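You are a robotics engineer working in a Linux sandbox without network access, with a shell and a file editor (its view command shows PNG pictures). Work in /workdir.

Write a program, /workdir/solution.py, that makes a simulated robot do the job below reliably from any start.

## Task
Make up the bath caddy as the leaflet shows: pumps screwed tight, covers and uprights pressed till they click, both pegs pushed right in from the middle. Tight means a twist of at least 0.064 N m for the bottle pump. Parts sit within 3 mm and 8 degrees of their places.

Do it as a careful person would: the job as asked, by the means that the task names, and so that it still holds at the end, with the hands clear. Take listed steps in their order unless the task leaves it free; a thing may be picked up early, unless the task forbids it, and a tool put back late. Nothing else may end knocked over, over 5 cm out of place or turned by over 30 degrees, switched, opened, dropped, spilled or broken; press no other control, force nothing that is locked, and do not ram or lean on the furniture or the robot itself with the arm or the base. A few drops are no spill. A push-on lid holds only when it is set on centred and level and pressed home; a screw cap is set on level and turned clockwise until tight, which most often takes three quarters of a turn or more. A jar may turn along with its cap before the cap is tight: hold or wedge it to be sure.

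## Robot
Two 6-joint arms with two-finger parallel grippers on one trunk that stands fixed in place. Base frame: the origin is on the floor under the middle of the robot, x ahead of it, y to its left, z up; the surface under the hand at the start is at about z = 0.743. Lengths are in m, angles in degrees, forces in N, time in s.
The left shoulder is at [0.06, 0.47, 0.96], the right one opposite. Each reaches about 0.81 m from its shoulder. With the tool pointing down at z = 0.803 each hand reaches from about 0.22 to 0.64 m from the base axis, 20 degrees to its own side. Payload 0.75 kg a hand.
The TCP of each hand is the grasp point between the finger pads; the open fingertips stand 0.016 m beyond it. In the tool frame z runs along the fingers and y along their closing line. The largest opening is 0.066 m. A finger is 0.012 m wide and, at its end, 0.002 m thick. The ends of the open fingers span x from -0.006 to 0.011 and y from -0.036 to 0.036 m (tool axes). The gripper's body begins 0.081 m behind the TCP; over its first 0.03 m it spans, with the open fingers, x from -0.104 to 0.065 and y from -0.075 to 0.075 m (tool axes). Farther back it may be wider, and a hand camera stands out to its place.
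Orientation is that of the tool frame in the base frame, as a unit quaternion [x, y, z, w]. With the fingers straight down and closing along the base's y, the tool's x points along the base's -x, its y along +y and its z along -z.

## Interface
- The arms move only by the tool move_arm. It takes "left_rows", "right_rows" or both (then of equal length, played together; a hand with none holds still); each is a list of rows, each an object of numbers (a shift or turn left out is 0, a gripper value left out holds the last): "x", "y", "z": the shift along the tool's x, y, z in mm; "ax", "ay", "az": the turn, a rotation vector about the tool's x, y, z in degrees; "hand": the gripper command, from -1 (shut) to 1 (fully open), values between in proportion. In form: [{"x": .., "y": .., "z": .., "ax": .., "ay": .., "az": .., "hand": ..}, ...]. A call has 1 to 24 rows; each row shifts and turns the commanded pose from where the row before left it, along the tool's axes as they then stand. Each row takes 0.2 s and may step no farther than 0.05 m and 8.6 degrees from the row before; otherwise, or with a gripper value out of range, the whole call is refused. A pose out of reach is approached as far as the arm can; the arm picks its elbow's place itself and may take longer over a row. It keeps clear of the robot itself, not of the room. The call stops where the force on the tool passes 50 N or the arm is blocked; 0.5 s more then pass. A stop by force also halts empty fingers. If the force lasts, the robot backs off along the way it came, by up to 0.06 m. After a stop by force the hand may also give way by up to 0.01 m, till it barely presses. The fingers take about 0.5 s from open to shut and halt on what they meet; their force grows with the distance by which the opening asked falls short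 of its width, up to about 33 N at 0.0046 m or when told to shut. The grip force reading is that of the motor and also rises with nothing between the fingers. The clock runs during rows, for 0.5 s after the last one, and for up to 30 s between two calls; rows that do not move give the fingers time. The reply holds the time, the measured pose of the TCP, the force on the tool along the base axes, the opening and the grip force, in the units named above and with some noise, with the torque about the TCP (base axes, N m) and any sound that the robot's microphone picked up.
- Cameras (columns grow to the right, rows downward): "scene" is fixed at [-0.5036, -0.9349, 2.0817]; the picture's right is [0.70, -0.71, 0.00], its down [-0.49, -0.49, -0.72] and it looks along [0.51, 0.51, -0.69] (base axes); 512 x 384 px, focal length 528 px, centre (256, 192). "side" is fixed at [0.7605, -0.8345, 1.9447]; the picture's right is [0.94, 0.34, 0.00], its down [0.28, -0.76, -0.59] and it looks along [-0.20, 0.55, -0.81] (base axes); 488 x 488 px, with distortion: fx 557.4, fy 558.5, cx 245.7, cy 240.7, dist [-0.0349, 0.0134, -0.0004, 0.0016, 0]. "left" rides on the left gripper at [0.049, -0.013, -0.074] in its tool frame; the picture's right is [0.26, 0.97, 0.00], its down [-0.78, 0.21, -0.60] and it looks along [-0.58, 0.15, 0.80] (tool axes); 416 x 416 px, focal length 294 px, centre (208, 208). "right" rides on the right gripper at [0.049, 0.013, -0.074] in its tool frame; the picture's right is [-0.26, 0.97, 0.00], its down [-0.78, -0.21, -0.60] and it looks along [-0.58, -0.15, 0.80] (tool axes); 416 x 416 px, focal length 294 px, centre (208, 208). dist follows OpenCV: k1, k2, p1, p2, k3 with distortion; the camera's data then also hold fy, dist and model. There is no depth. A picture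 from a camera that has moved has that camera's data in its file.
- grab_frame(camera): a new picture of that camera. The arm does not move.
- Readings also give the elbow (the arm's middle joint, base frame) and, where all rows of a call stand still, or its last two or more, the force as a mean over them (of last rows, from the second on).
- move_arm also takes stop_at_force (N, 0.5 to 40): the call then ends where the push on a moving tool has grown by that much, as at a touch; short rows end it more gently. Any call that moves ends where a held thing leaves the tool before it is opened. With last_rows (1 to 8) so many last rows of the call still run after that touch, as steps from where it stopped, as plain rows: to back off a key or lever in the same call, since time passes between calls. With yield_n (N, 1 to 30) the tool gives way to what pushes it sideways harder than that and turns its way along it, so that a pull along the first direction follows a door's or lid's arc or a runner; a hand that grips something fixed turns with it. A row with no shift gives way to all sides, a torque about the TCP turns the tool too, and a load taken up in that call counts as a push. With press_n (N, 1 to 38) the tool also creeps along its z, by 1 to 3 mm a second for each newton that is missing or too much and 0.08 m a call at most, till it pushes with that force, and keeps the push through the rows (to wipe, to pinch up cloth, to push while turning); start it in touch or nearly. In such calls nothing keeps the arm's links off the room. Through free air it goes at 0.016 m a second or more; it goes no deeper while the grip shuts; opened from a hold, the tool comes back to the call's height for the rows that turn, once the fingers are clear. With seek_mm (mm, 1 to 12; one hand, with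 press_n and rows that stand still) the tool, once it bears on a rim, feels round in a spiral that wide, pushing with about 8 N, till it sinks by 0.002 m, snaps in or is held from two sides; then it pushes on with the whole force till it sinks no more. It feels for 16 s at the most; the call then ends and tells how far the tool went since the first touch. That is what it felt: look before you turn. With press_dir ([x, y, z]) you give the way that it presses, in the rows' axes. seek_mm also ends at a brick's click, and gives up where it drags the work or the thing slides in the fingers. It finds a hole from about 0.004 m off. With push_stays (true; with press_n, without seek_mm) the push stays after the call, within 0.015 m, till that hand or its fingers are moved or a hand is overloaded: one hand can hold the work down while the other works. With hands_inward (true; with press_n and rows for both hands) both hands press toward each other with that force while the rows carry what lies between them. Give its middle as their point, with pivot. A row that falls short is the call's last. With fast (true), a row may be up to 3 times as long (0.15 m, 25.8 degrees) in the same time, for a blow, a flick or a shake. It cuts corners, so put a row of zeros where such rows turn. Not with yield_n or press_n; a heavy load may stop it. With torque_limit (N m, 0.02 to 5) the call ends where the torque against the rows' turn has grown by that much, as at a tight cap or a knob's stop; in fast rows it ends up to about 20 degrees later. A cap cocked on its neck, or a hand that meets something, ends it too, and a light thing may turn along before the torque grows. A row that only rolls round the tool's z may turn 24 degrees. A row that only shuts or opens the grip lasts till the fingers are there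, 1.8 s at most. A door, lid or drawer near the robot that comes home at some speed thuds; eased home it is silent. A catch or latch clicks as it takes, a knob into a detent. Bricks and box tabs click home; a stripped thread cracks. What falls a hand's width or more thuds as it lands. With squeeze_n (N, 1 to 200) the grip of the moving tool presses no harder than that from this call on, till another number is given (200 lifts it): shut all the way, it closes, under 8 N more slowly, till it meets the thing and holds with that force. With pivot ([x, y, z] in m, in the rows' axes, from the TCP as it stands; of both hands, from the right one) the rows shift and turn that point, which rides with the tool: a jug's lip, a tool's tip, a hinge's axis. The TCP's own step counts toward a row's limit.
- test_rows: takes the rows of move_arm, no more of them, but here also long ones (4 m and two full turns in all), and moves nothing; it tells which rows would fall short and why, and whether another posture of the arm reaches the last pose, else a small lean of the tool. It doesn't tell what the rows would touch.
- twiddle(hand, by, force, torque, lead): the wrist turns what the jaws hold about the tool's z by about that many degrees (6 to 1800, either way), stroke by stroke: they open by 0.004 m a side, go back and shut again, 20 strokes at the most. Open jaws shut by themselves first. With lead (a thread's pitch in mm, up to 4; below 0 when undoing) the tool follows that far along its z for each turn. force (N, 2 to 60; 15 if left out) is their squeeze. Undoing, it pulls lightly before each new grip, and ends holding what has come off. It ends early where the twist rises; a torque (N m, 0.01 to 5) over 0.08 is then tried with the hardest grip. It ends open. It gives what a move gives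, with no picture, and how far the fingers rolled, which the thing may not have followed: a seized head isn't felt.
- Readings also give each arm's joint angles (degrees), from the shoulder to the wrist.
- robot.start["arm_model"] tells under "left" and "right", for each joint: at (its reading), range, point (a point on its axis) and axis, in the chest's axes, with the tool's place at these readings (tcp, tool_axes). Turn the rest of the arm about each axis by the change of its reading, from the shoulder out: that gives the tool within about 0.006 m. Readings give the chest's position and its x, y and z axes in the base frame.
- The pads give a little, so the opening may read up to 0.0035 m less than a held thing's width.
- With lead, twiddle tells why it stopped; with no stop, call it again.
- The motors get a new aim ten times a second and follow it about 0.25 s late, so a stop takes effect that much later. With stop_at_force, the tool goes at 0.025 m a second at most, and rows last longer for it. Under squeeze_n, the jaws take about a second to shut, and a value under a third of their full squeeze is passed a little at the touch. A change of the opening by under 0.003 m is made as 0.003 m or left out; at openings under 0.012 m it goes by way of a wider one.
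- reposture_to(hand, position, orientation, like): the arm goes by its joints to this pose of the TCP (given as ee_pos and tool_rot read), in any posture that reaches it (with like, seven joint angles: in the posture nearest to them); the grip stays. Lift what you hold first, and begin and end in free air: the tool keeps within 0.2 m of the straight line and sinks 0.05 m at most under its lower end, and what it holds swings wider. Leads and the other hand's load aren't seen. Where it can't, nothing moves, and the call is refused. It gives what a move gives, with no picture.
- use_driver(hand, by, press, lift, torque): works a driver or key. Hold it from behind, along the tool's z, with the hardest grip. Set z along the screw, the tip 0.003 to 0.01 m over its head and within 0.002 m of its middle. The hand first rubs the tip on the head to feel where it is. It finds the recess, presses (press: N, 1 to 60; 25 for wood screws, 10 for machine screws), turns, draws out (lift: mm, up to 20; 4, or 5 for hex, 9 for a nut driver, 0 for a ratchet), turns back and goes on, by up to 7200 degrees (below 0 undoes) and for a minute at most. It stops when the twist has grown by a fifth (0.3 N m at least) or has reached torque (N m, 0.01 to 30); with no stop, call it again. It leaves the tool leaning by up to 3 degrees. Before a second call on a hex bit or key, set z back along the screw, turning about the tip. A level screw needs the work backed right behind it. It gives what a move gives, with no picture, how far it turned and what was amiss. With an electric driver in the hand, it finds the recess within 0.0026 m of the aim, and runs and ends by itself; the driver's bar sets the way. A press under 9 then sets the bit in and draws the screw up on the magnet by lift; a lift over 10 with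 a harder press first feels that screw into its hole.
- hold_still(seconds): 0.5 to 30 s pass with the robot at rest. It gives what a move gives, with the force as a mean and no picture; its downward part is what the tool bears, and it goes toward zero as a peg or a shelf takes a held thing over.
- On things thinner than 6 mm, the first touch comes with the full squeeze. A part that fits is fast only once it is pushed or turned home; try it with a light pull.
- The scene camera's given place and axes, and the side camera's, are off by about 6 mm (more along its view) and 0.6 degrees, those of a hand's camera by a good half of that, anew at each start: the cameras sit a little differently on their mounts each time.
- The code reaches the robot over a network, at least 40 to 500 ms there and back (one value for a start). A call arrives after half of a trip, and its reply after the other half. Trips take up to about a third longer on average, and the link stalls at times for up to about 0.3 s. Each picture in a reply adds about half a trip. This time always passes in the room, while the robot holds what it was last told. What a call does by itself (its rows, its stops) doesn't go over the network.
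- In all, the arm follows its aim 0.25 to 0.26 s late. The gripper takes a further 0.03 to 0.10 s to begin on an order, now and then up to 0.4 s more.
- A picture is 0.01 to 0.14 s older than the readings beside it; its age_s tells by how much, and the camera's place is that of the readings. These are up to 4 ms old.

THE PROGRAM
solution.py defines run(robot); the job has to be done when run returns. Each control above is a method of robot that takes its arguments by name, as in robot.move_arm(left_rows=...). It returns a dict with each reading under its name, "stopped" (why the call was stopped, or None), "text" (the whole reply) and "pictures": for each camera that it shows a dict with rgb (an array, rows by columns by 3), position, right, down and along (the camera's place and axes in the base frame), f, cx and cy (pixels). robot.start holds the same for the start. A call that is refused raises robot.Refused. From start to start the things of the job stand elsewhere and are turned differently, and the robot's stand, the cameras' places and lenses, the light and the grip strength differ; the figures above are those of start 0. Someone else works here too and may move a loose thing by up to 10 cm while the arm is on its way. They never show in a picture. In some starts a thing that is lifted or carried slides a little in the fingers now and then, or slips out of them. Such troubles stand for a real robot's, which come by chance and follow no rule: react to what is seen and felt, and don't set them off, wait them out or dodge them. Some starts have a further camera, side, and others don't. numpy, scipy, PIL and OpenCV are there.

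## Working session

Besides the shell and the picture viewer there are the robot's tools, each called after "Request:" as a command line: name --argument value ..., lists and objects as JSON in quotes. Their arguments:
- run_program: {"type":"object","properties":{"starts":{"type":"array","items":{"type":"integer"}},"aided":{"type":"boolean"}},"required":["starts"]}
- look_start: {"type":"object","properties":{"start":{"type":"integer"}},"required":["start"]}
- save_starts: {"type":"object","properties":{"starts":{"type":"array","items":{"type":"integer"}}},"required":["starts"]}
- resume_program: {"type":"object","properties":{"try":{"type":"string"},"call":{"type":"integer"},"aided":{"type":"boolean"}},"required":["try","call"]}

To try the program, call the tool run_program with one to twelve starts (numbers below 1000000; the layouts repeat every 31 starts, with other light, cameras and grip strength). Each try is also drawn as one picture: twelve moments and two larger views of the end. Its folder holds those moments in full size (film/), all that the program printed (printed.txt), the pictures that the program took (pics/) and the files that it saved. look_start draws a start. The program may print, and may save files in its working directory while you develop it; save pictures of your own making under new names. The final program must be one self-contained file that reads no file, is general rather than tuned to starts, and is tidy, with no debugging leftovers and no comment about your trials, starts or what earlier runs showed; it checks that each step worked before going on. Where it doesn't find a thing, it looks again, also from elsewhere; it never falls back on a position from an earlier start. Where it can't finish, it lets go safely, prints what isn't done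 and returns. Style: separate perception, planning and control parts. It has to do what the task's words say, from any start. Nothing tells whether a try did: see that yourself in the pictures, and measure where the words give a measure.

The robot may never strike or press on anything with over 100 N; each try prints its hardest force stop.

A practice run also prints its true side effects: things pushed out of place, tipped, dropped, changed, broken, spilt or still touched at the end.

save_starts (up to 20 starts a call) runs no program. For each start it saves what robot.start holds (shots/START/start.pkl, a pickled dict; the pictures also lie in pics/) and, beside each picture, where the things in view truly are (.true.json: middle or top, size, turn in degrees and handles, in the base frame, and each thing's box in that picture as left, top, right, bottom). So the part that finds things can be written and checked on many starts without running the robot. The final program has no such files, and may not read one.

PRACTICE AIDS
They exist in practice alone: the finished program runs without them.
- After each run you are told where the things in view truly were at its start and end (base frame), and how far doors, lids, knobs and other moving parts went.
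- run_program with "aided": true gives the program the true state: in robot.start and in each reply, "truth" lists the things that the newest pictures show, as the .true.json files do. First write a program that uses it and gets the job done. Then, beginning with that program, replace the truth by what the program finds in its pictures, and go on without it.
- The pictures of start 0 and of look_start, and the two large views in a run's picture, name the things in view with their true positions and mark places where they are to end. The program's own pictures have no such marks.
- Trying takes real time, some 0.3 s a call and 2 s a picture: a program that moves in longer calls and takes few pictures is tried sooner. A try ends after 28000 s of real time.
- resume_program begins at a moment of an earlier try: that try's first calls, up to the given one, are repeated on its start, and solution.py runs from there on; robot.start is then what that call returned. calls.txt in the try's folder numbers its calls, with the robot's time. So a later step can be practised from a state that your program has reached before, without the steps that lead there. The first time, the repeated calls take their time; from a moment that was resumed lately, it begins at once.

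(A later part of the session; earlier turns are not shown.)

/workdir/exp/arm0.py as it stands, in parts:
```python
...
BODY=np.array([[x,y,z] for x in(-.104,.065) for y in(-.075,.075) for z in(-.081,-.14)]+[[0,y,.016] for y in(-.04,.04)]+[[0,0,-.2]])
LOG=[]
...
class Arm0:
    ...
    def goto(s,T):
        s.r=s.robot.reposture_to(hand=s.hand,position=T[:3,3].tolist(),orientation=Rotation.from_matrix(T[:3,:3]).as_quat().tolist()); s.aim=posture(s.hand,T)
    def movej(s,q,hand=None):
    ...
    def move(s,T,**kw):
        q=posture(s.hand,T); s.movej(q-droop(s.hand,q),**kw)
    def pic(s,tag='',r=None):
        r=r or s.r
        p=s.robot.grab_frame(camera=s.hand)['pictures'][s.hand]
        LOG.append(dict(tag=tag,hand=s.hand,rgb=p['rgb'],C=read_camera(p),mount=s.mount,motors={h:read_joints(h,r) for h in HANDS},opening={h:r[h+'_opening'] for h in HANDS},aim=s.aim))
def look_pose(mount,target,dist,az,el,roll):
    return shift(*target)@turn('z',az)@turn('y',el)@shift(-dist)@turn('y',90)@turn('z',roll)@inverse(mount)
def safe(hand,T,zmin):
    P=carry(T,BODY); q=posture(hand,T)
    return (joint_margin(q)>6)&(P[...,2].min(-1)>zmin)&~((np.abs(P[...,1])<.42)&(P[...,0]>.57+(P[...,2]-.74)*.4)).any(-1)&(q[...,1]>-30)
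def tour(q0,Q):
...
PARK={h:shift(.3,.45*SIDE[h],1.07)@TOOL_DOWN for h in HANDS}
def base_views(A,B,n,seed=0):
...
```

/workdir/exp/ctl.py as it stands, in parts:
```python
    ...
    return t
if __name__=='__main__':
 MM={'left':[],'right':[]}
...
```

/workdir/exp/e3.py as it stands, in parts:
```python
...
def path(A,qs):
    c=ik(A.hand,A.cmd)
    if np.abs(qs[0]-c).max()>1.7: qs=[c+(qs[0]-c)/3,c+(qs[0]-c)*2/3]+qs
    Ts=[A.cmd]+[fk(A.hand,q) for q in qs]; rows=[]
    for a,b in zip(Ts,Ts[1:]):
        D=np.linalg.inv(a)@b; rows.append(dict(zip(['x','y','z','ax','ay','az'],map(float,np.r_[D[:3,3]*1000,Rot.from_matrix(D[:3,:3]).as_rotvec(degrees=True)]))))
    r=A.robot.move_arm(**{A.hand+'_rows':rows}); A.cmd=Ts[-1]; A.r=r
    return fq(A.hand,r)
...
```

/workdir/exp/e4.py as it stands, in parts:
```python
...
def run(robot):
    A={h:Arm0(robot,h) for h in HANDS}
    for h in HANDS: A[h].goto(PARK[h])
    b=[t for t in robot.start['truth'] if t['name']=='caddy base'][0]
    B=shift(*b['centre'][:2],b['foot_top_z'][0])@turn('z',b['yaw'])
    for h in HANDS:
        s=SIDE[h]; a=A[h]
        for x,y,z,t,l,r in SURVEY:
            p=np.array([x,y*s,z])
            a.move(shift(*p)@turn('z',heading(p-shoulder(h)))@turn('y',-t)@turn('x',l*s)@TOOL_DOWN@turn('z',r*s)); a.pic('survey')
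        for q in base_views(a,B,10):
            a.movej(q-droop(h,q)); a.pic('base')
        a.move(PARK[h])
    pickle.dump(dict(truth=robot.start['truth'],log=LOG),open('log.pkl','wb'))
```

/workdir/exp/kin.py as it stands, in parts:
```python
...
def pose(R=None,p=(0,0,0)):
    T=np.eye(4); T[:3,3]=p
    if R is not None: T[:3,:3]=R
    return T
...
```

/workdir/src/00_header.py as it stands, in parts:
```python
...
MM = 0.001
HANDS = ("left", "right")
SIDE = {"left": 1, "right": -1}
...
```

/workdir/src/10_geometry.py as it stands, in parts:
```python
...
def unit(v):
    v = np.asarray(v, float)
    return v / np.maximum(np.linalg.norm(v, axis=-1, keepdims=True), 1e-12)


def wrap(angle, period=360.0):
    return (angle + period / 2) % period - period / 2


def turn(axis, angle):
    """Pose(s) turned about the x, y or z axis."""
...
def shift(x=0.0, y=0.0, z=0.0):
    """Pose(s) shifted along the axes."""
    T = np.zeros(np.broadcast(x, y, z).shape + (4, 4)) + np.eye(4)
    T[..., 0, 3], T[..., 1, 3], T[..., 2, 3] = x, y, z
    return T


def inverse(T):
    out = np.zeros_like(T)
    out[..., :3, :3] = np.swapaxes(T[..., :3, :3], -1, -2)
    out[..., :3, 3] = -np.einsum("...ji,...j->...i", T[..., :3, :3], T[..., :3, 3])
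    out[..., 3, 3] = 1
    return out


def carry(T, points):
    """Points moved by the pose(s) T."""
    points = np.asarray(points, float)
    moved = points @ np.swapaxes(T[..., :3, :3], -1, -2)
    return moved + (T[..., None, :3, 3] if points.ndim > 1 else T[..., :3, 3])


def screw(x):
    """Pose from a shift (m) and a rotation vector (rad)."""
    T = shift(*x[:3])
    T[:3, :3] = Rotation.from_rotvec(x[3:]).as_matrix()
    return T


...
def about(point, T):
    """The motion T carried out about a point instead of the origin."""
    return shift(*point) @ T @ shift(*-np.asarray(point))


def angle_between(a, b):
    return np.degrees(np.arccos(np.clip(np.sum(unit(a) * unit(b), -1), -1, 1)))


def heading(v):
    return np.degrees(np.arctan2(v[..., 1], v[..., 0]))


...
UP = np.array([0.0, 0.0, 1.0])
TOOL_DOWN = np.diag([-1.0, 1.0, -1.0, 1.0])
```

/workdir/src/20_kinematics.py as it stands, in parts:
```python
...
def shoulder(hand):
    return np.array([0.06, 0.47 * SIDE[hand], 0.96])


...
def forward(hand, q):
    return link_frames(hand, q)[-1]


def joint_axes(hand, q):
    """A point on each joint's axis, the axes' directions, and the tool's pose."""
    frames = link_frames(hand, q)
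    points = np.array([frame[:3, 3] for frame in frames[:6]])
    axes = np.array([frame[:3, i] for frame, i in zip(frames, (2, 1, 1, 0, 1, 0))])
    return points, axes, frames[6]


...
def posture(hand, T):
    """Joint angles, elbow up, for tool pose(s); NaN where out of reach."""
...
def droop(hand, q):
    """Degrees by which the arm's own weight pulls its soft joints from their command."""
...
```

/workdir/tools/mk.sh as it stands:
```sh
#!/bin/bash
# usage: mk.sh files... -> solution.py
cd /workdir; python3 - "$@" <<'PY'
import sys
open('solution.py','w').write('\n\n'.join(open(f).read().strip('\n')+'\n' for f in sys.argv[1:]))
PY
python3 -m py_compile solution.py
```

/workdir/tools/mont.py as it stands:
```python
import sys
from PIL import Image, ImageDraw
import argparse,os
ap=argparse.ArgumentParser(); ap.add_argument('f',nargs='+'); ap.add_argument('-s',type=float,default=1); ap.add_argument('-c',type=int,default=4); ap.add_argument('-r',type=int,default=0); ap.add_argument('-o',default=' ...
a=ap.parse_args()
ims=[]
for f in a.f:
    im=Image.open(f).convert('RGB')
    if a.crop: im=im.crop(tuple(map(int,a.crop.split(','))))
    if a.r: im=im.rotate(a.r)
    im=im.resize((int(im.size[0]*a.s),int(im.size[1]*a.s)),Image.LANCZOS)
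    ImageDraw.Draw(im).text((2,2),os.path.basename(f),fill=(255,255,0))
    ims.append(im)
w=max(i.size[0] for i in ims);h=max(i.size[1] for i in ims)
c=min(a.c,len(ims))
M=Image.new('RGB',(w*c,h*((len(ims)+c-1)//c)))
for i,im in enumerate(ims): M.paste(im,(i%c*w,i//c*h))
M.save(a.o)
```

```bash
cd /workdir && cat runs/011_start*/printed.txt | head; python3 tools/mont.py $(ls runs/011_start6/pics/*_left.png | sed -n 2,14p) $(ls runs/011_start6/pics/*_right.png | sed -n 2,16p) -s 0.62 -c 7
```

```text
(no output)
```

View /workdir/tmp/m.png

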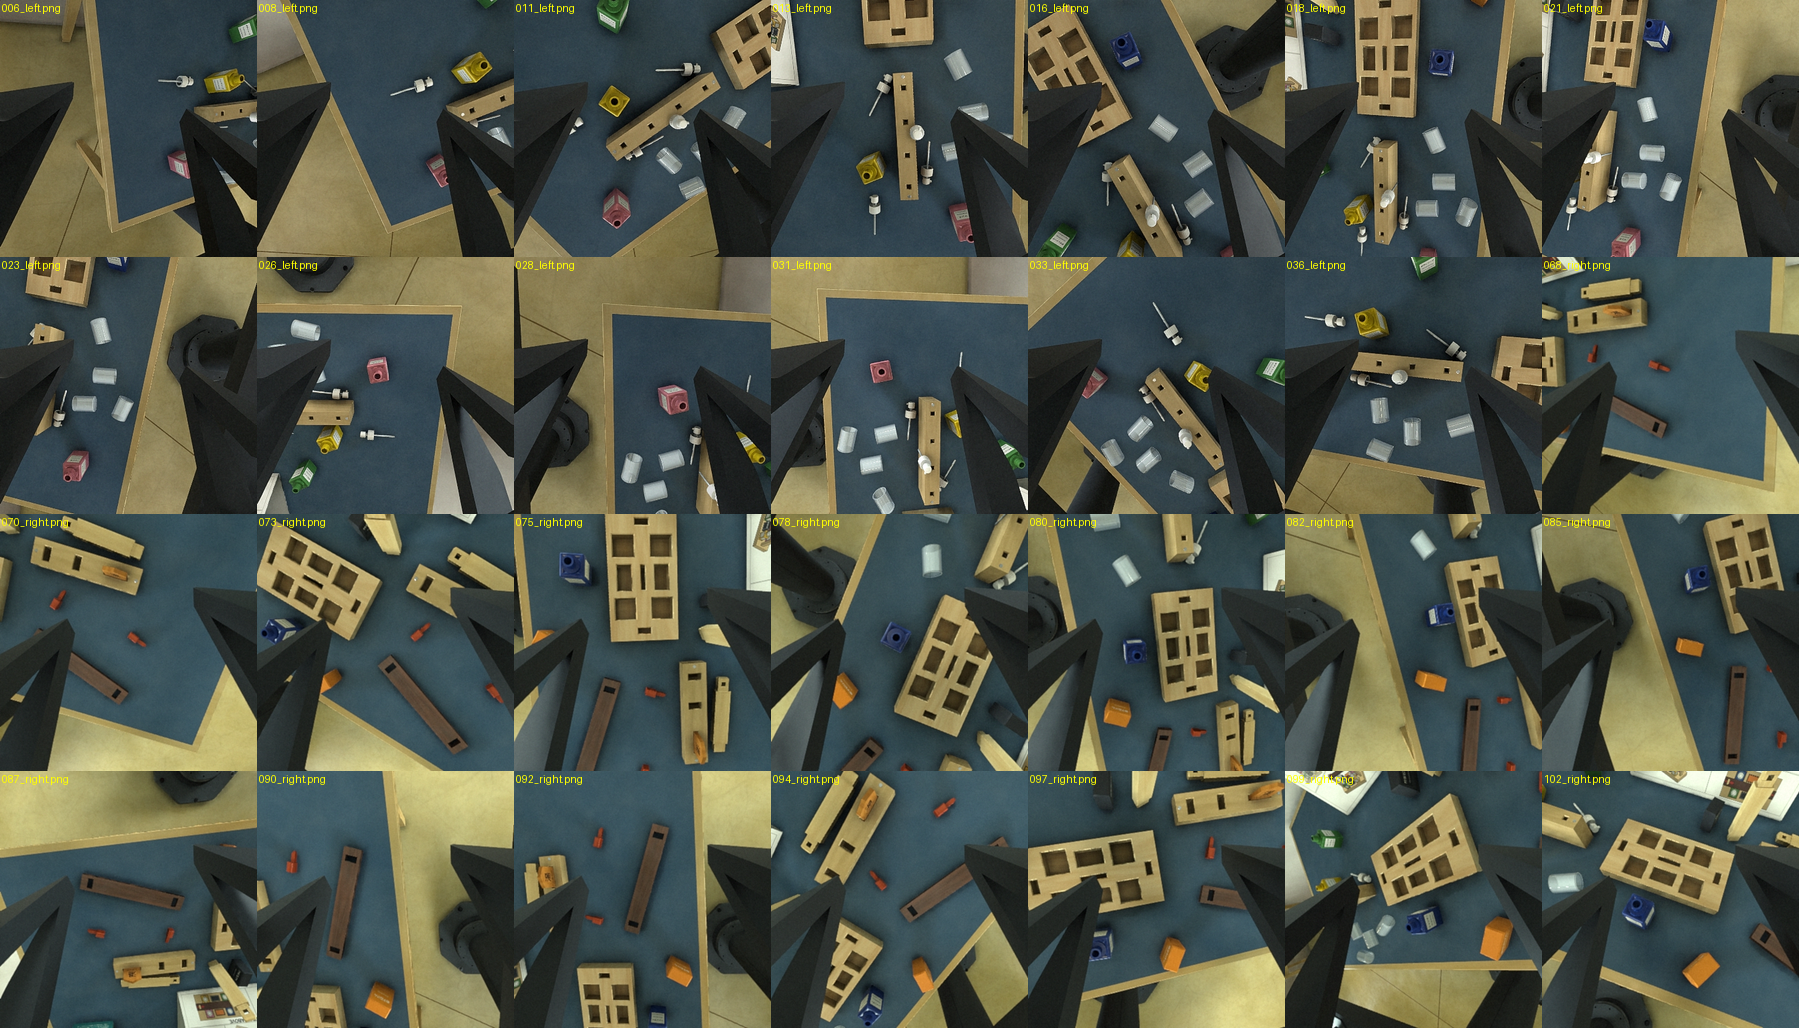

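```bash
cd /workdir && cat > tools/truth.py <<'EOF'
import json,glob
def truth(s):
    th={}
    for f in sorted(glob.glob(f'/workdir/shots/{s%31}/pics/*.true.json')):
        for t in json.load(open(f))['things']: th[(t['name'],tuple(t['centre']))]=t
    return list(th.values())
EOF
python3 - <<'EOF'
import sys; sys.path.insert(0,'/workdir/tools')
from truth import *
import numpy as np, cv2
im=np.full((800,1500,3),255,'u1')
P=lambda x,y:(int(750-y*1000),int(950-x*1000))
for x in np.arange(.2,1,.1): cv2.line(im,P(x,-.75),P(x,.75),(220,220,220)); cv2.putText(im,f'{x:.1f}',P(x,.74),0,.5,(0,0,0))
for y in np.arange(-.7,.71,.1): cv2.line(im,P(0,y),P(1,y),(220,220,220)); cv2.putText(im,f'{y:.1f}',P(.16,y),0,.5,(0,0,0))
for s in(1,-1):
    for r in(590,700): cv2.circle(im,P(.06,.47*s),r,(180,180,255))
col={'base':(0,0,0),'bottle':(0,160,0),'pump':(255,0,0),'cover':(200,200,0),'soap':(0,140,255),'token':(200,0,200),'handle':(30,60,120),'peg':(0,0,255)}
for s in range(31):
    for t in truth(s):
        cv2.putText(im,str(s),P(t['centre'][0]-.004,t['centre'][1]+.006),0,.4,col[t['name'].split()[-1]],1,cv2.LINE_AA)
cv2.imwrite('/workdir/tmp/m.png',im)
EOF
```

```text
(no output)
```

View /workdir/tmp/m.png

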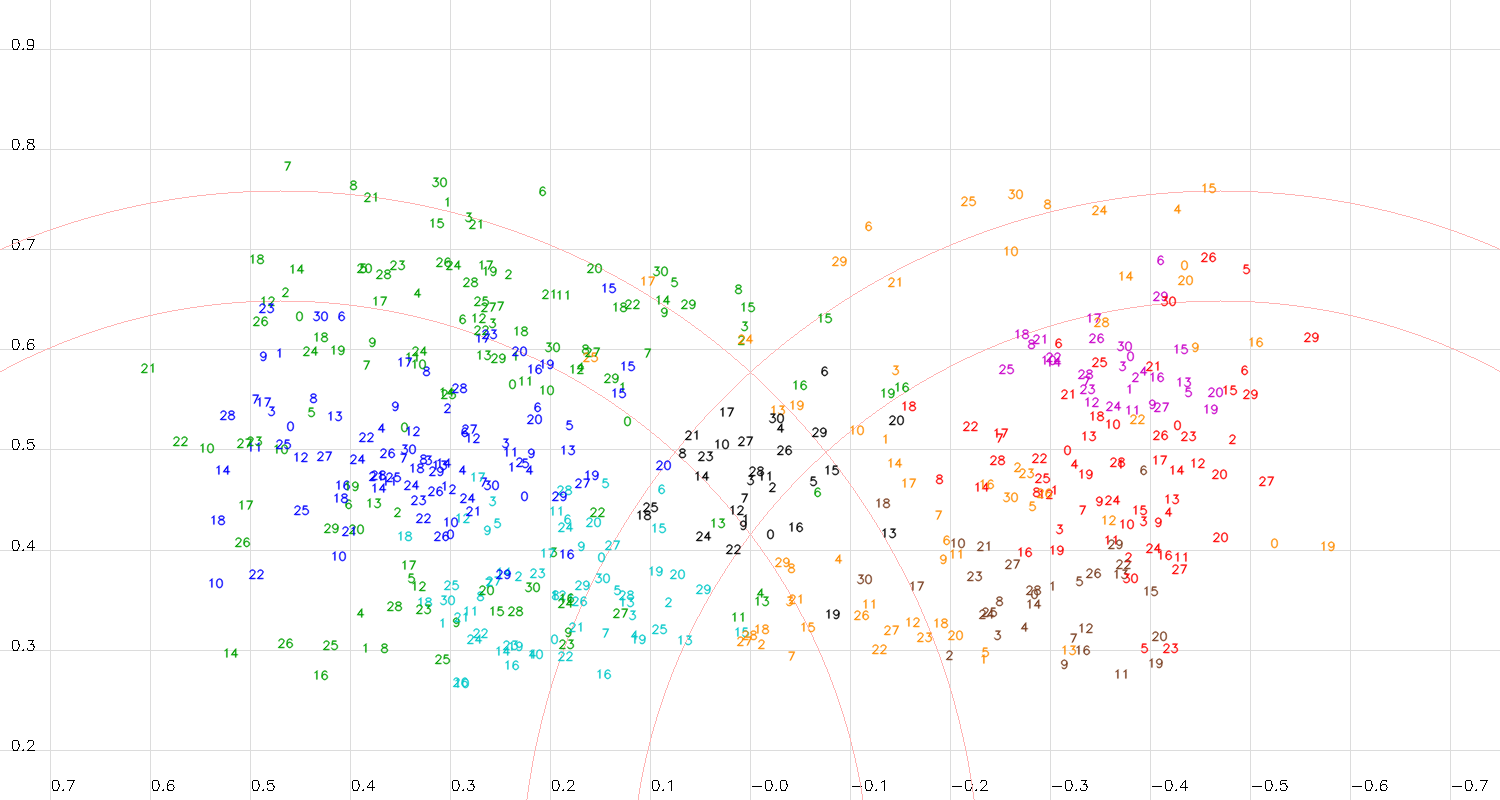

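```bash
cd /workdir && cat > src/30_shapes.py <<'EOF'
# ======================================================================================================
# Solid models
# ======================================================================================================

def block(x, y, z):
    """Corners of a box; each side is a (from, to) pair or a length about zero."""
    spans = [side if np.ndim(side) else (-side / 2, side / 2) for side in (x, y, z)]
    return np.array(list(itertools.product(*spans)), float)


def circle(diameter, z, sides=24):
    angle = np.arange(sides) * 2 * np.pi / sides
    return np.c_[np.cos(angle) * diameter / 2, np.sin(angle) * diameter / 2, np.full(sides, float(z))]


def drum(diameter, bottom, top, sides=24):
    return np.vstack([circle(diameter, bottom, sides), circle(diameter, top, sides)])


def frame(x, y, length, width, z):
    """A level rectangle, as a closed outline."""
    return np.array([[x + i * length / 2, y + j * width / 2, z] for i, j in ((-1, -1), (1, -1), (1, 1), (-1, 1))])


class Shape:
    """A union of convex solids, with the edges that a camera sees on it and points all over its skin.

    Solids are given by their corners; marks are closed outlines on a face, such as the rim of a pocket.
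    """

    def __init__(self, solids, marks=(), pitch=4.0):
        hulls = [ConvexHull(corners * MM) for corners in solids]
        faces = [np.unique(hull.equations.round(7), axis=0) for hull in hulls]
        self.solids = [hull.points for hull in hulls]
        self.planes = np.vstack(faces)
        self.first_plane = np.cumsum([0] + [len(planes) for planes in faces[:-1]])
        edges = [edge for hull in hulls for edge in self._hull_edges(hull)]
        for outline in marks:
            normal = unit(np.cross(outline[1] - outline[0], outline[2] - outline[1]))
            edges += [(a * MM, b * MM, normal, normal) for a, b in zip(outline, np.roll(outline, -1, 0))]
        self._sample_edges(edges, pitch * MM)

    @staticmethod
    def _hull_edges(hull):
        for i, (corners, neighbours) in enumerate(zip(hull.simplices, hull.neighbors)):
            for opposite, j in enumerate(neighbours):
                normals = hull.equations[[i, j], :3]
                if i < j and normals[0] @ normals[1] < 0.9995:
                    yield (*hull.points[np.delete(corners, opposite)], *normals)

    def _sample_edges(self, edges, pitch):
        rows = []
        for a, b, normal, other in edges:
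            count = max(1, round(np.linalg.norm(b - a) / pitch))
            rows += [(a + (b - a) * (i + 0.5) / count, unit(b - a), normal, other) for i in range(count)]
        points, tangents, normals, others = np.swapaxes(np.array(rows), 0, 1)
        bend = np.sum(normals * others, 1)
        mark = bend > 0.9999
        probes = [points + 0.3 * MM * unit(v) for v in (normals - others, others - normals, normals + others)]
        keep = mark | np.all([self.distance(probe) > 0 for probe in probes], 0)
        self.points, self.tangents = points[keep], tangents[keep]
        self.normals = np.stack([normals[keep], others[keep]])
        self.sharp = (mark | (bend < 0.6))[keep]

    def resize(self, factor):
        self.points = self.points * factor
        self.planes = self.planes * [1, 1, 1, factor]
        self.solids = [corners * factor for corners in self.solids]

    @property
    def corners(self):
        return np.vstack(self.solids)

    def distance(self, points):
        """A lower bound of each point's distance from the shape, negative inside."""
        heights = points @ self.planes[:, :3].T + self.planes[:, 3]
        return np.maximum.reduceat(heights, self.first_plane, -1).min(-1)

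    def hides(self, points, eye):
        """Which of the points the shape hides from the eye."""
        start = points @ self.planes[:, :3].T + self.planes[:, 3]
        slope = self.planes[:, :3] @ eye + self.planes[:, 3] - start + 1e-12
        crossing = -start / slope
        enter = np.maximum.reduceat(np.where(slope < 0, crossing, 0), self.first_plane, 1)
        leave = np.minimum.reduceat(np.where(slope > 0, crossing, 1), self.first_plane, 1)
        return (np.maximum(enter, 0) < np.minimum(leave, 1)).any(1)

    def edges_facing(self, eye):
        """Indices of the edge points that face the eye, and which of them lie on an outline."""
        front = np.sum(self.normals * unit(eye - self.points), -1)
        outline = (front[0] > 0) != (front[1] > 0)
        index = np.flatnonzero(outline | (self.sharp & (front.min(0) > 0.15)))
        return index, outline[index]
EOF
cat > exp/core0.py <<'EOF'
import sys,pickle,glob,time
for f in sorted(glob.glob('/workdir/src/[0123]0_*.py')): exec(compile(open(f).read(),f,'exec'))
np.set_printoptions(precision=2,suppress=True,linewidth=220)
def base_shape():
    marks=[frame(0,0,49,9,27.3)]
    for s in(-1,1):
        marks+=[frame(107*s,0,13,26.5,27.3),frame(0,37.5*s,51,29.3,27.3)]+[frame(61.5*s,37.5*t,43.3,43.3,27.3) for t in(-1,1)]
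    return Shape([block(256,140,(0,28))],marks,6)
class Thing:
    def __init__(s,shape,pose): s.shape=shape; s.pose=pose
class Cal:
    def __init__(s,hand,mount): s.hand=hand; s.given=mount; s.x=np.zeros(12)
    @property
    def mount(s): return s.given@screw(s.x[6:])
    def tool(s,m): return forward(s.hand,m+np.degrees(s.x[:6]))
class View:
    def __init__(s,e,cal,mask):
        s.e=e; s.hand=e['hand']; s.rgb=e['rgb']; s.image=cv2.GaussianBlur(e['rgb'],(0,0),.6); s.motors=e['motors'][s.hand]; s.cal=cal; s.mask=mask; s.update()
    def update(s): s.camera=s.cal.tool(s.motors)@s.cal.mount; s.w2c=inverse(s.camera)
    def project(s,X):
        Y=carry(s.w2c,X); return Y[...,:2]/np.maximum(Y[...,2:],1e-3)*294+207.5
def samp(im,uv): return cv2.remap(im,uv.astype('f4'),None,cv2.INTER_LINEAR)
def measure(v,t,others,R):
    eye=v.camera[:3,3]; idx,outl=t.shape.edges_facing(carry(inverse(t.pose),eye))
    X=carry(t.pose,t.shape.points[idx]); uv=v.project(X); ok=(uv>R+2).all(1)&(uv<413-R).all(1)
    ok[ok]=v.mask[uv[ok,1].astype(int),uv[ok,0].astype(int)]>R
    if ok.sum()<4: return None
    S=X+unit(eye-X)*.002
    for o in others: Ti=inverse(o.pose); ok[ok]=~o.shape.hides(carry(Ti,S[ok]),carry(Ti,eye))
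    if ok.sum()<4: return None
    idx,X,uv=idx[ok],X[ok],uv[ok]
    tg=unit(v.project(X+t.shape.tangents[idx]@t.pose[:3,:3].T*1e-3)-uv); n=tg[:,::-1]*[1,-1]
    s=np.arange(-R-1,R+1.01,.5)
    pr=sum(samp(v.image,uv[:,None]+n[:,None]*s[:,None]+tg[:,None]*o).astype('f4') for o in(-1,0,1))/3
    g=np.linalg.norm(pr[:,2:]-pr[:,:-2],axis=2); pk=(g[:,1:-1]>=g[:,2:])&(g[:,1:-1]>=g[:,:-2])
    i=(g[:,1:-1]*pk/(1+(s[2:-2]/R)**2)).argmax(1)+1; ar=np.arange(len(i))
    a,b,c=g[ar,i-1],g[ar,i],g[ar,i+1]; d=s[i+1]+np.clip(.25*(a-c)/np.minimum(a-2*b+c,-1e-6),-.3,.3)
    f=pk[ar,i-1]&(b>5)
    return dict(v=v,t=t,idx=idx[f],uv=(uv+n*d[:,None])[f],n=n[f],w=np.minimum(1,b[f]/12),N=len(f),d=d[f])
def lin(m):
    v=m['v']; X=carry(m['t'].pose,m['t'].shape.points[m['idx']]); Y=carry(v.w2c,X); uv=Y[:,:2]/Y[:,2:]*294; n=m['n']
    gc=np.c_[n*294,-(n*uv).sum(1)]/Y[:,2:]
    return X,Y,gc,gc@v.camera[:3,:3].T,((m['uv']-207.5-uv)*n).sum(1)
def irls(J,r,w0,sig,prior,x0,n=5):
    x=np.zeros(J.shape[1])
    for it in range(n):
        w=w0/(1+((r-J@x)/(sig*(3 if it==0 else 1)))**2); x=np.linalg.solve(J.T@(J*w[:,None])+np.diag(prior**-2.),J.T@(w*r)-x0/prior**2)
    return x
def fit(t,views,others=(),Rs=(8,5,3,2),slack=(.02,.02,.02,.3,.3,.3)):
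    for R in Rs:
        M=[m for v in views for m in [measure(v,t,[t,*others],R)] if m]
        if not M: return 0,[]
        L=[lin(m) for m in M]; X,g,r=[np.concatenate([l[i] for l in L]) for i in(0,3,4)]; c=t.pose[:3,3]
        x=irls(np.c_[g,np.cross(X-c,g)],r,np.concatenate([m['w'] for m in M]),R/4,np.array(slack),0)
        t.pose=about(c,screw(x))@t.pose
    return sum((abs(lin(m)[4])<.8).sum() for m in M)/sum(m['N'] for m in M),M
PRI=np.r_[np.radians([2,1,1,4,3,4]),.003,.003,.006,np.radians([.3]*3)]
def bundle(M,base,cals,views,st,sig):
    Js=[];rs=[]
    for m in M:
        X,Y,gc,g,r=lin(m); v=m['v']; J=np.zeros((len(r),29)); o=12*HANDS.index(v.hand); P,A,_=joint_axes(v.hand,v.motors+np.degrees(v.cal.x[:6]))
        J[:,o:o+6]=-np.einsum('njk,nk->nj',np.cross(A,X[:,None]-P),g); J[:,o+6:o+12]=-np.c_[gc,np.cross(Y,gc)]
        d=X-base.pose[:3,3]; J[:,24:]=np.c_[g,np.cross(d,g)[:,2],(d*g).sum(1)]; Js.append(J); rs.append(r)
    x=irls(np.vstack(Js),np.concatenate(rs),np.concatenate([m['w'] for m in M])*.5,sig,np.r_[PRI,PRI,[.1]*5],np.r_[cals['left'].x,cals['right'].x,[0]*5])
    cals['left'].x+=x[:12]; cals['right'].x+=x[12:24]; base.pose=shift(*x[24:27])@base.pose@turn('z',np.degrees(x[27])); base.shape.resize(1+x[28]); st['k']*=1+x[28]
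    for v in views: v.update()
    return np.median(abs(np.concatenate(rs)))
def rectify(v,im,x0,y0,nx,ny,res,z,flag=cv2.INTER_LINEAR):
    K=np.array([[294,0,207.5],[0,294,207.5],[0,0,1]]); H=K@v.w2c[:3]@np.array([[res,0,x0],[0,res,y0],[0,0,z],[0,0,1]])
    return cv2.warpPerspective(im,H,(nx,ny),flags=flag|cv2.WARP_INVERSE_MAP)
def templates():
    t=np.zeros((340,340),'f4'); R=lambda x,y,a,b,c:cv2.fillPoly(t,[(frame(x,y,a,b,0)[:,:2]+170).astype('i4')],c)
    R(0,0,286,170,-1);R(0,0,256,140,1);R(0,0,49,9,-1)
    for s in(-1,1):
        R(107*s,0,13,26,-1);R(0,37.5*s,51,29,-1);R(61.5*s,37.5,43,43,-1);R(61.5*s,-37.5,43,43,-1)
    out=[]
    for a in range(0,180,6):
        u=cv2.resize(cv2.warpAffine(t,cv2.getRotationMatrix2D((170,170),-a,1),(340,340)),(85,85),interpolation=cv2.INTER_AREA); out.append((a,u/abs(u).sum()))
    return out
TEMPL=templates()
def spot(v):
    f=np.clip((v.image[...,0].astype('f4')-110)/40,-1,1)*(v.mask>0); best=(-1,)
    for z in(.745,.77,.795):
        o=rectify(v,f,.1,-.4,200,200,.004,z)
        for a,t in TEMPL:
            _,s,_,p=cv2.minMaxLoc(cv2.matchTemplate(o,t,cv2.TM_CCORR))
            if s>best[0]: best=(s,shift(.1+(p[0]+42)*.004,-.4+(p[1]+42)*.004,z-.028)@turn('z',a))
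    return best
def load(run,verbose=False):
    D=pickle.load(open(f'/workdir/runs/{run}/log.pkl','rb')); log=D['log']; cals={}; masks={}
    for h in HANDS:
        es=[e for e in log if e['hand']==h]; cals[h]=Cal(h,es[0]['mount'])
        mx=np.percentile([e['rgb'].max(2) for e in es[:25]],90,axis=0); m=ndimage.binary_opening(mx>75,iterations=2)
        masks[h]=ndimage.distance_transform_edt(m)-2
    views=[View(e,cals[e['hand']],masks[e['hand']]) for e in log]; sh=base_shape(); st=dict(k=1.)
    cf=f'/workdir/runs/{run}/cal.pkl'
    import os
    if os.path.exists(cf) and not verbose:
        xl,xr,B,k=pickle.load(open(cf,'rb')); cals['left'].x=xl; cals['right'].x=xr; sh.resize(k)
        for v in views: v.update()
        return D,views,cals,Thing(sh,B),k
    G=[]
    for v in views:
        if v.e['tag']!='base': continue
        s,T=spot(v); t=Thing(sh,T); sup,M=fit(t,[v],Rs=(10,8,6,4,3,2))
        if verbose>1: print(round(s,2),round(sup,2),T[:3,3]*1000,t.pose[:3,3]*1000)
        if sup>.55: G.append(M[0])
    B=G[0]['t'].pose; base=Thing(sh,shift(*B[:3,3])@turn('z',heading(B[:,0]))); M=[]
    for m in G:
        t=m['t']
        if t.pose[:,0]@B[:,0]<0: t.pose=t.pose@turn('z',180)
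        m=measure(m['v'],t,[t],2); m['t']=base; M.append(m)
    for sig in(50,10,3,1,.5): bundle(M,base,cals,views,st,sig)
    for R in(3,2,1.5):
        M=[m for v in views for m in [measure(v,base,[base],R)] if m and v.e['tag'] in('base','survey')]; res=bundle(M,base,cals,views,st,R/4)
    pickle.dump((cals['left'].x,cals['right'].x,base.pose,st['k']),open(cf,'wb'))
    if verbose:
        b=D['truth'][0]; print(run,len(G),'res %.2f'%res,'err',(base.pose[:3,3]-[*b['centre'][:2],b['foot_top_z'][0]])*1000,'%.1f'%wrap(heading(base.pose[:,0])-b['yaw'],180),'k %.4f %.4f'%(st['k'],b['size'][0]/.256),[(np.degrees(c.x[:6]),c.x[6:9]*1000) for c in cals.values()])
    return D,views,cals,base,st['k']
if __name__=='__main__':
    for r in sys.argv[1:]: load(r,1)
EOF
export OMP_NUM_THREADS=1; time python3 exp/core0.py 011_start{0..10}
```

```text
011_start0 20 res 0.27 err [ 5.97  2.89 -1.83] 0.2 k 1.0361 1.0312 [(array([ 0.98,  0.54, -0.58, -1.48,  0.07,  2.84]), array([ 0.2 , -0.47, -1.8 ])), (array([-0.2 ,  0.04, -0.06,  1.75, -2.58,  4.43]), array([-1.84, -0.85,  4.03]))]
011_start1 20 res 0.28 err [ 1.66 -0.42 -1.44] -0.3 k 1.0663 1.0625 [(array([ 0.15,  0.17, -0.1 , -0.76, -0.59,  1.56]), array([-2.01,  1.32, -0.16])), (array([-1.41, -0.21,  0.14,  3.42,  0.34,  1.91]), array([ 4.86, -2.1 , -8.58]))]
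011_start2 20 res 0.29 err [-0.16  1.18 -3.19] 0.1 k 1.0514 1.0508 [(array([ 0.59,  0.41, -0.24, -1.5 ,  0.57,  1.36]), array([0.81, 2.81, 8.88])), (array([-0.4 ,  0.25,  0.3 ,  1.21, -0.72, -2.59]), array([ 4.03, -3.  ,  1.5 ]))]
011_start3 20 res 0.28 err [-8.79  2.17 -0.96] 0.6 k 1.0133 1.0078 [(array([ 0.03,  0.36, -0.05,  1.09,  3.07,  0.12]), array([ 1.22, -1.1 ,  0.66])), (array([ 0.66,  0.18,  0.04, -0.74,  1.34,  3.28]), array([-3.51,  1.51, -3.43]))]
011_start4 20 res 0.28 err [-3.67  0.89  0.43] -0.2 k 1.0308 1.0273 [(array([-0.9 ,  0.16, -0.1 ,  2.52,  0.77,  1.31]), array([-2.42, -2.17, -2.35])), (array([ 0.53, -0.17,  0.31, -1.21,  0.21,  3.75]), array([ 0.59, -2.17,  2.95]))]
011_start5 20 res 0.32 err [ 2.43 -8.84  0.09] -1.2 k 1.0002 0.9922 [(array([-1.18,  0.39, -0.67,  0.06, -3.34, -2.39]), array([-0.23,  2.28,  4.34])), (array([ 0.51,  0.12,  0.05, -4.7 ,  1.01, -0.88]), array([ 1.16, -2.64,  6.35]))]
011_start6 20 res 0.26 err [-2.41  1.04 -0.67] 0.0 k 0.9398 0.9375 [(array([-0.31,  0.11, -0.  ,  1.14,  0.82,  1.01]), array([-1.34, -1.89, -6.47])), (array([ 0.02, -0.41,  0.74,  0.41, -0.63, -1.42]), array([-1.  , -1.71,  4.82]))]
011_start7 20 res 0.32 err [-2.68 -3.46 -3.78] -1.1 k 1.0393 1.0352 [(array([-1.75,  0.32,  0.42,  3.06, -2.16,  3.36]), array([1.6 , 0.03, 6.21])), (array([-1.33,  0.82, -0.75,  1.49,  3.97,  0.07]), array([-1.36,  2.74,  5.16]))]
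011_start8 20 res 0.26 err [-5.49  4.06 -0.61] 1.0 k 0.9588 0.9531 [(array([ 0.11, -0.22,  0.63,  1.26,  1.8 , -1.01]), array([-0.39,  1.08,  3.14])), (array([ 0.88,  0.04,  0.07, -0.84, -0.14,  1.92]), array([-1.96, -3.02, -0.76]))]
011_start9 20 res 0.28 err [-0.92  1.62 -1.59] -0.0 k 1.0645 1.0625 [(array([ 0.38,  0.2 ,  0.07, -0.39,  0.67,  0.48]), array([-3.54,  0.18,  5.01])), (array([-0.09,  0.27, -0.4 ,  1.11,  0.4 , -2.51]), array([ 0.24, -0.39, -2.71]))]
011_start10 20 res 0.24 err [-1.66 -3.75 -1.3 ] 0.1 k 0.9822 0.9805 [(array([ 0.33,  0.06,  0.01, -2.2 , -0.25, -2.04]), array([-0.13,  0.21,  3.66])), (array([-0.18,  0.11,  0.27, -0.62,  1.01, -0.25]), array([-1.29,  2.7 ,  3.35]))]
real	0m13.580s
user	0m13.424s
sys	0m0.132s
```

```bash
cd /workdir && cat > exp/ortho.py <<'EOF'
exec(open('/workdir/exp/core0.py').read().split("if __name__")[0])
def ortho(views,z,x0=.2,x1=.9,y0=-.65,y1=.65,res=.001):
    nx,ny=int((x1-x0)/res),int((y1-y0)/res); out=np.zeros((ny,nx,3),'u1')
    for j in range(0,ny,100):
        n=min(100,ny-j); S=[];W=[]
        for v in views:
            m=rectify(v,(v.mask>1).astype('u1'),x0,y0+j*res,nx,n,res,z,cv2.INTER_NEAREST)>0
            if m.any(): S.append(np.where(m[...,None],rectify(v,v.rgb,x0,y0+j*res,nx,n,res,z),255)); W.append(m)
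        if not S: continue
        S=np.sort(np.array(S),0); c=np.sum(W,0); out[j:j+n]=np.take_along_axis(S,np.broadcast_to((c//2)[None,...,None],(1,n,nx,3)),0)[0]
    return out.transpose(1,0,2)[::-1,::-1]
if __name__=='__main__':
    D,views,cals,base,k=load(sys.argv[1]); o=ortho([v for v in views if v.e['tag']=='survey'],base.pose[2,3]+float(sys.argv[2])/1000)
    cv2.imwrite('/workdir/tmp/m.png',o[...,::-1])
EOF
time python3 exp/ortho.py 011_start0 14
```

```text
real	0m1.209s
user	0m1.324s
sys	0m0.084s
```

View /workdir/tmp/m.png

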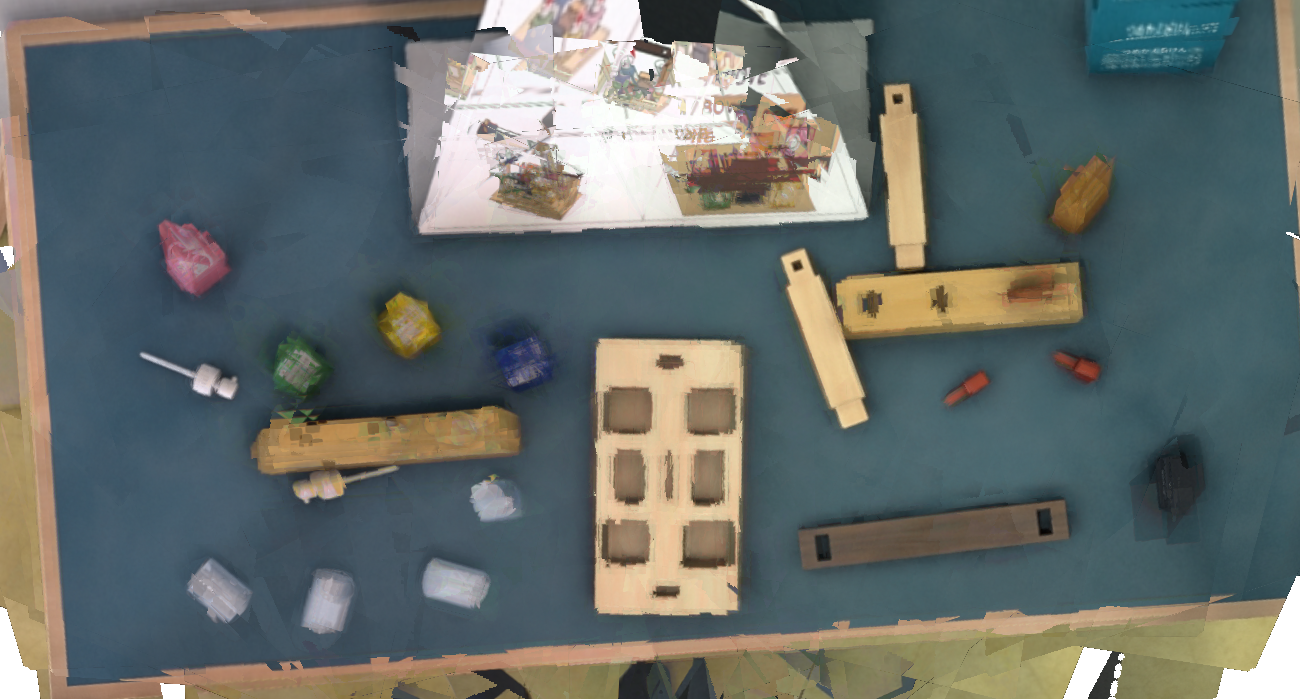

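```bash
cd /workdir && cat > exp/e5.py <<'EOF'
def views_of(a,target,n,dist,el,zmin,az=(-180,180),extra=None,seed=0):
    rng=np.random.default_rng(seed); N=20000; d=rng.uniform(*dist,N)
    T=look_pose(a.mount,target,d,rng.uniform(*az,N),rng.uniform(*el,N),rng.uniform(-180,180,N))@a.mount@turn('x',-12)@inverse(a.mount)
    ok=safe(a.hand,T,zmin)&(T[:,2,3]-T[:,2,2]*.2>zmin+.07)
    if extra: ok&=extra(T)
    T=T[ok]; d=d[ok]; D=unit((T@a.mount)[:,:3,3]-target); sel=[]
    if not len(T): print('none',target); return []
    for k in range(n):
        far=np.min([angle_between(D,D[i]) for i in sel],0) if sel else 1
        sel.append((far/d**2).argmax())
    return tour(a.aim,posture(a.hand,T[sel]))
def hop(a,q,zmin):
    Ts=forward(a.hand,a.aim+(q-a.aim)*np.linspace(0,1,20)[:,None]); low=carry(Ts,BODY)[...,2].min()
    if low<zmin:
        m=(a.aim+q)/2; m[1]-=(zmin-low)/.4*57+3; a.movej(m)
    a.movej(q-droop(a.hand,q))
def run(robot):
    A={h:Arm0(robot,h) for h in HANDS}; L,R=A['left'],A['right']
    for h in HANDS: A[h].goto(PARK[h])
    B=shift(.416,-.022,.743)
    for h,targets,zmin in(('left',dict(prack=(.46,.26,.78),pump=(.524,.458,.757),bottle=(.529,.121,.81),cover=(.393,.147,.77),pocket=(.35,.0,.77)),.885),('right',dict(utop=(.62,-.15,.75),ubot=(.49,-.195,.75),rack=(.6,-.33,.78),peg=(.5,-.319,.752),slot=(.36,-.2,.75),soap=(.407,-.526,.774)),.855)):
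        a=A[h]
        for q in base_views(a,B,12):
            a.movej(q-droop(h,q)); a.pic('base')
        for name,p in targets.items():
            for q in views_of(a,np.array(p),5,(.15,.3),(25,90),zmin): hop(a,q,zmin); a.pic(name)
        for q in views_of(a,np.array([.75,.06*SIDE[h],.9]),1,(.33,.4),(20,40),.95,az=(-25,25)): hop(a,q,zmin); a.pic('leaflet')
        hop(a,posture(h,PARK[h]),.9)
        for g in(.5,0,-.5,-1,1): a.movej(a.aim,hand=g); a.pic('own'); print(g,a.r[h+'_opening'],a.r[h+'_grip_force'])
    p=np.array([.45,.1,.95]); T=shift(*p)@turn('z',heading(p-shoulder('left')))@TOOL_DOWN; L.move(T)
    for dist,dz,gs in(((.24,.3),.03,(1,-1)),((.38,.45),.12,(1,))):
        q=views_of(R,p+[0,0,dz],1,dist,(0,12),.86,az=(40,120),extra=lambda T:np.linalg.norm(carry(T,BODY)[...,:2]-p[:2],axis=-1).min(-1)>.17)[0]
        hop(R,q,.86)
        for g in gs:
            for roll in np.arange(-150,151,30)*g: L.move(T@turn('z',roll),hand=g); R.pic('grip',L.r)
    pickle.dump(dict(truth=robot.start['truth'],log=LOG),open('log.pkl','wb'))
EOF
tools/mk.sh src/00* src/10* src/20* exp/arm0.py exp/e5.py; python3 - <<'EOF'
import pickle,cv2,numpy as np
for s in (0,31,62):
    r=pickle.load(open(f'/workdir/shots/{s}/start.pkl','rb'))
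    print(s,[(np.percentile(abs(cv2.Laplacian(r['pictures'][h]['rgb'][...,0].astype('f4'),-1)),[50,99.5])) for h in('left','right')])
EOF
```

```text
0 [array([ 3., 97.]), array([  3., 141.])]
31 [array([  3., 173.]), array([  5., 150.])]
62 [array([ 5., 67.]), array([ 3., 36.])]
```

Request:
run_program --starts '[0]' --aided true

```text
start 0: the program ran to its end; ended at 508 s after 281 calls; force stops 0; side effects: none; picture: runs/012_start0/film.png
truly, at the start (base frame, m): caddy base middle [0.416, -0.022, 0.758], turned -1.0 degrees; blue refill bottle middle [0.529, 0.121, 0.789], turned 22.0 degrees; pink refill bottle middle [0.634, 0.449, 0.789], turned 38.0 degrees; green refill bottle middle [0.523, 0.343, 0.789], turned -38.0 degrees; yellow refill bottle middle [0.566, 0.236, 0.789], turned 127.0 degrees; orange wrapped soap middle [0.685, -0.436, 0.774], turned 140.0 degrees; black wrapped soap middle [0.407, -0.526, 0.774], turned 5.0 degrees; wooden bath token middle [0.594, -0.382, 0.783], turned -86.0 degrees; caddy handle middle [0.356, -0.286, 0.75], turned -84.0 degrees; locking peg middle [0.525, -0.429, 0.752], turned 65.0 degrees; locking peg middle [0.5, -0.319, 0.752], turned 123.0 degrees; bottle pump middle [0.524, 0.458, 0.757], turned -26.0 degrees; clear pump cover middle [0.393, 0.147, 0.77], turned -110.0 degrees; bottle pump middle [0.416, 0.298, 0.757], turned -171.0 degrees; clear pump cover middle [0.311, 0.194, 0.763], turned 74.0 degrees; bottle pump middle [0.454, 0.224, 0.8], turned -86.0 degrees
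truly, at the end (base frame, m): caddy base middle [0.416, -0.022, 0.758], turned -1.0 degrees; blue refill bottle middle [0.529, 0.121, 0.789], turned 22.0 degrees; pink refill bottle middle [0.634, 0.449, 0.789], turned 38.0 degrees; green refill bottle middle [0.523, 0.343, 0.789], turned -38.0 degrees; yellow refill bottle middle [0.566, 0.236, 0.789], turned 127.0 degrees; orange wrapped soap middle [0.685, -0.436, 0.774], turned 140.0 degrees; black wrapped soap middle [0.407, -0.526, 0.774], turned 5.0 degrees; wooden bath token middle [0.594, -0.382, 0.783], turned -86.0 degrees; caddy handle middle [0.356, -0.286, 0.75], turned -84.0 degrees; locking peg middle [0.525, -0.429, 0.752], turned 65.0 degrees; locking peg middle [0.5, -0.319, 0.752], turned 123.0 degrees; bottle pump middle [0.524, 0.458, 0.757], turned -26.0 degrees; clear pump cover middle [0.393, 0.147, 0.77], turned -110.0 degrees; bottle pump middle [0.416, 0.298, 0.757], turned -171.0 degrees; clear pump cover middle [0.311, 0.194, 0.763], turned 74.0 degrees; bottle pump middle [0.454, 0.224, 0.8], turned -86.0 degrees
0.5 0.0501 0.0
0 0.033 0.1
-0.5 0.0171 0.0
-1 0.0 26.0
1 0.0658 0.1
0.5 0.0501 0.0
0 0.033 0.1
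-0.5 0.0171 0.1
-1 0.0 25.7
1 0.0658 0.2
```

```bash
cd /workdir && export OMP_NUM_THREADS=1; python3 exp/core0.py 012_start0; cat > exp/show.py <<'EOF'
exec(open('/workdir/exp/core0.py').read().split("if __name__")[0])
def virt(v,p,half,size,up=UP):
    """upright virtual camera aimed at p"""
    e=v.camera[:3,3]; z=unit(p-e); x=unit(np.cross(z,up)); Rv=np.array([x,np.cross(z,x),z]); f=size/2/half*np.linalg.norm(p-e)
    Kv=np.array([[f,0,size/2],[0,f,size/2],[0,0,1]]); K=np.array([[294,0,207.5],[0,294,207.5],[0,0,1]])
    im=cv2.warpPerspective(v.rgb,K@v.w2c[:3,:3]@Rv.T@np.linalg.inv(Kv),(size,size),flags=cv2.INTER_CUBIC|cv2.WARP_INVERSE_MAP)
    def pr(X): Y=(X-e)@Rv.T@Kv.T; return Y[...,:2]/Y[...,2:]
    return im,pr
def sheet(ims,c,f='/workdir/tmp/m.png'):
    ims=list(ims); ims+=[ims[0]*0]*(-len(ims)%c); cv2.imwrite(f,np.vstack([np.hstack(ims[i:i+c]) for i in range(0,len(ims),c)])[...,::-1])
def overlay(im,pr,v,t,col=(0,255,0)):
    eye=carry(inverse(t.pose),v.camera[:3,3]); idx,_=t.shape.edges_facing(eye); P=t.shape.points[idx]; P=P[~t.shape.hides(P+unit(eye-P)*.002,eye)]
    for u in pr(carry(t.pose,P)): cv2.circle(im,tuple((u*16).round().astype(int).clip(-1e5,1e5).astype(int).tolist()),14,col,-1,cv2.LINE_AA,4)
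TG=dict(utop=(.62,-.15,.75,.04),ubot=(.49,-.195,.75,.04),peg=(.5,-.319,.752,.035),slot=(.35,-.175,.75,.04),prack=(.46,.26,.78,.14),rack=(.6,-.33,.78,.14),pump=(.524,.458,.757,.06),bottle=(.529,.121,.80,.06),cover=(.393,.147,.77,.04),pocket=(.35,.0,.77,.07),soap=(.407,-.526,.774,.05))
if __name__=='__main__':
    D,views,cals,base,k=load('012_start0')
    sheet([virt(v,np.array(TG[n][:3]),TG[n][3],360)[0] for n in sys.argv[1:] for v in views if v.e['tag']==n],5)
EOF
python3 exp/show.py utop ubot peg slot
```

```text
012_start0 24 res 0.25 err [ 6.72  2.46 -1.06] -0.1 k 1.0353 1.0312 [(array([ 0.99,  0.45, -0.61, -1.47,  0.08,  3.27]), array([ 0.38, -1.03, -1.57])), (array([-0.26,  0.02, -0.13,  1.7 , -2.53,  4.64]), array([-2.13, -0.93,  4.32]))]
```

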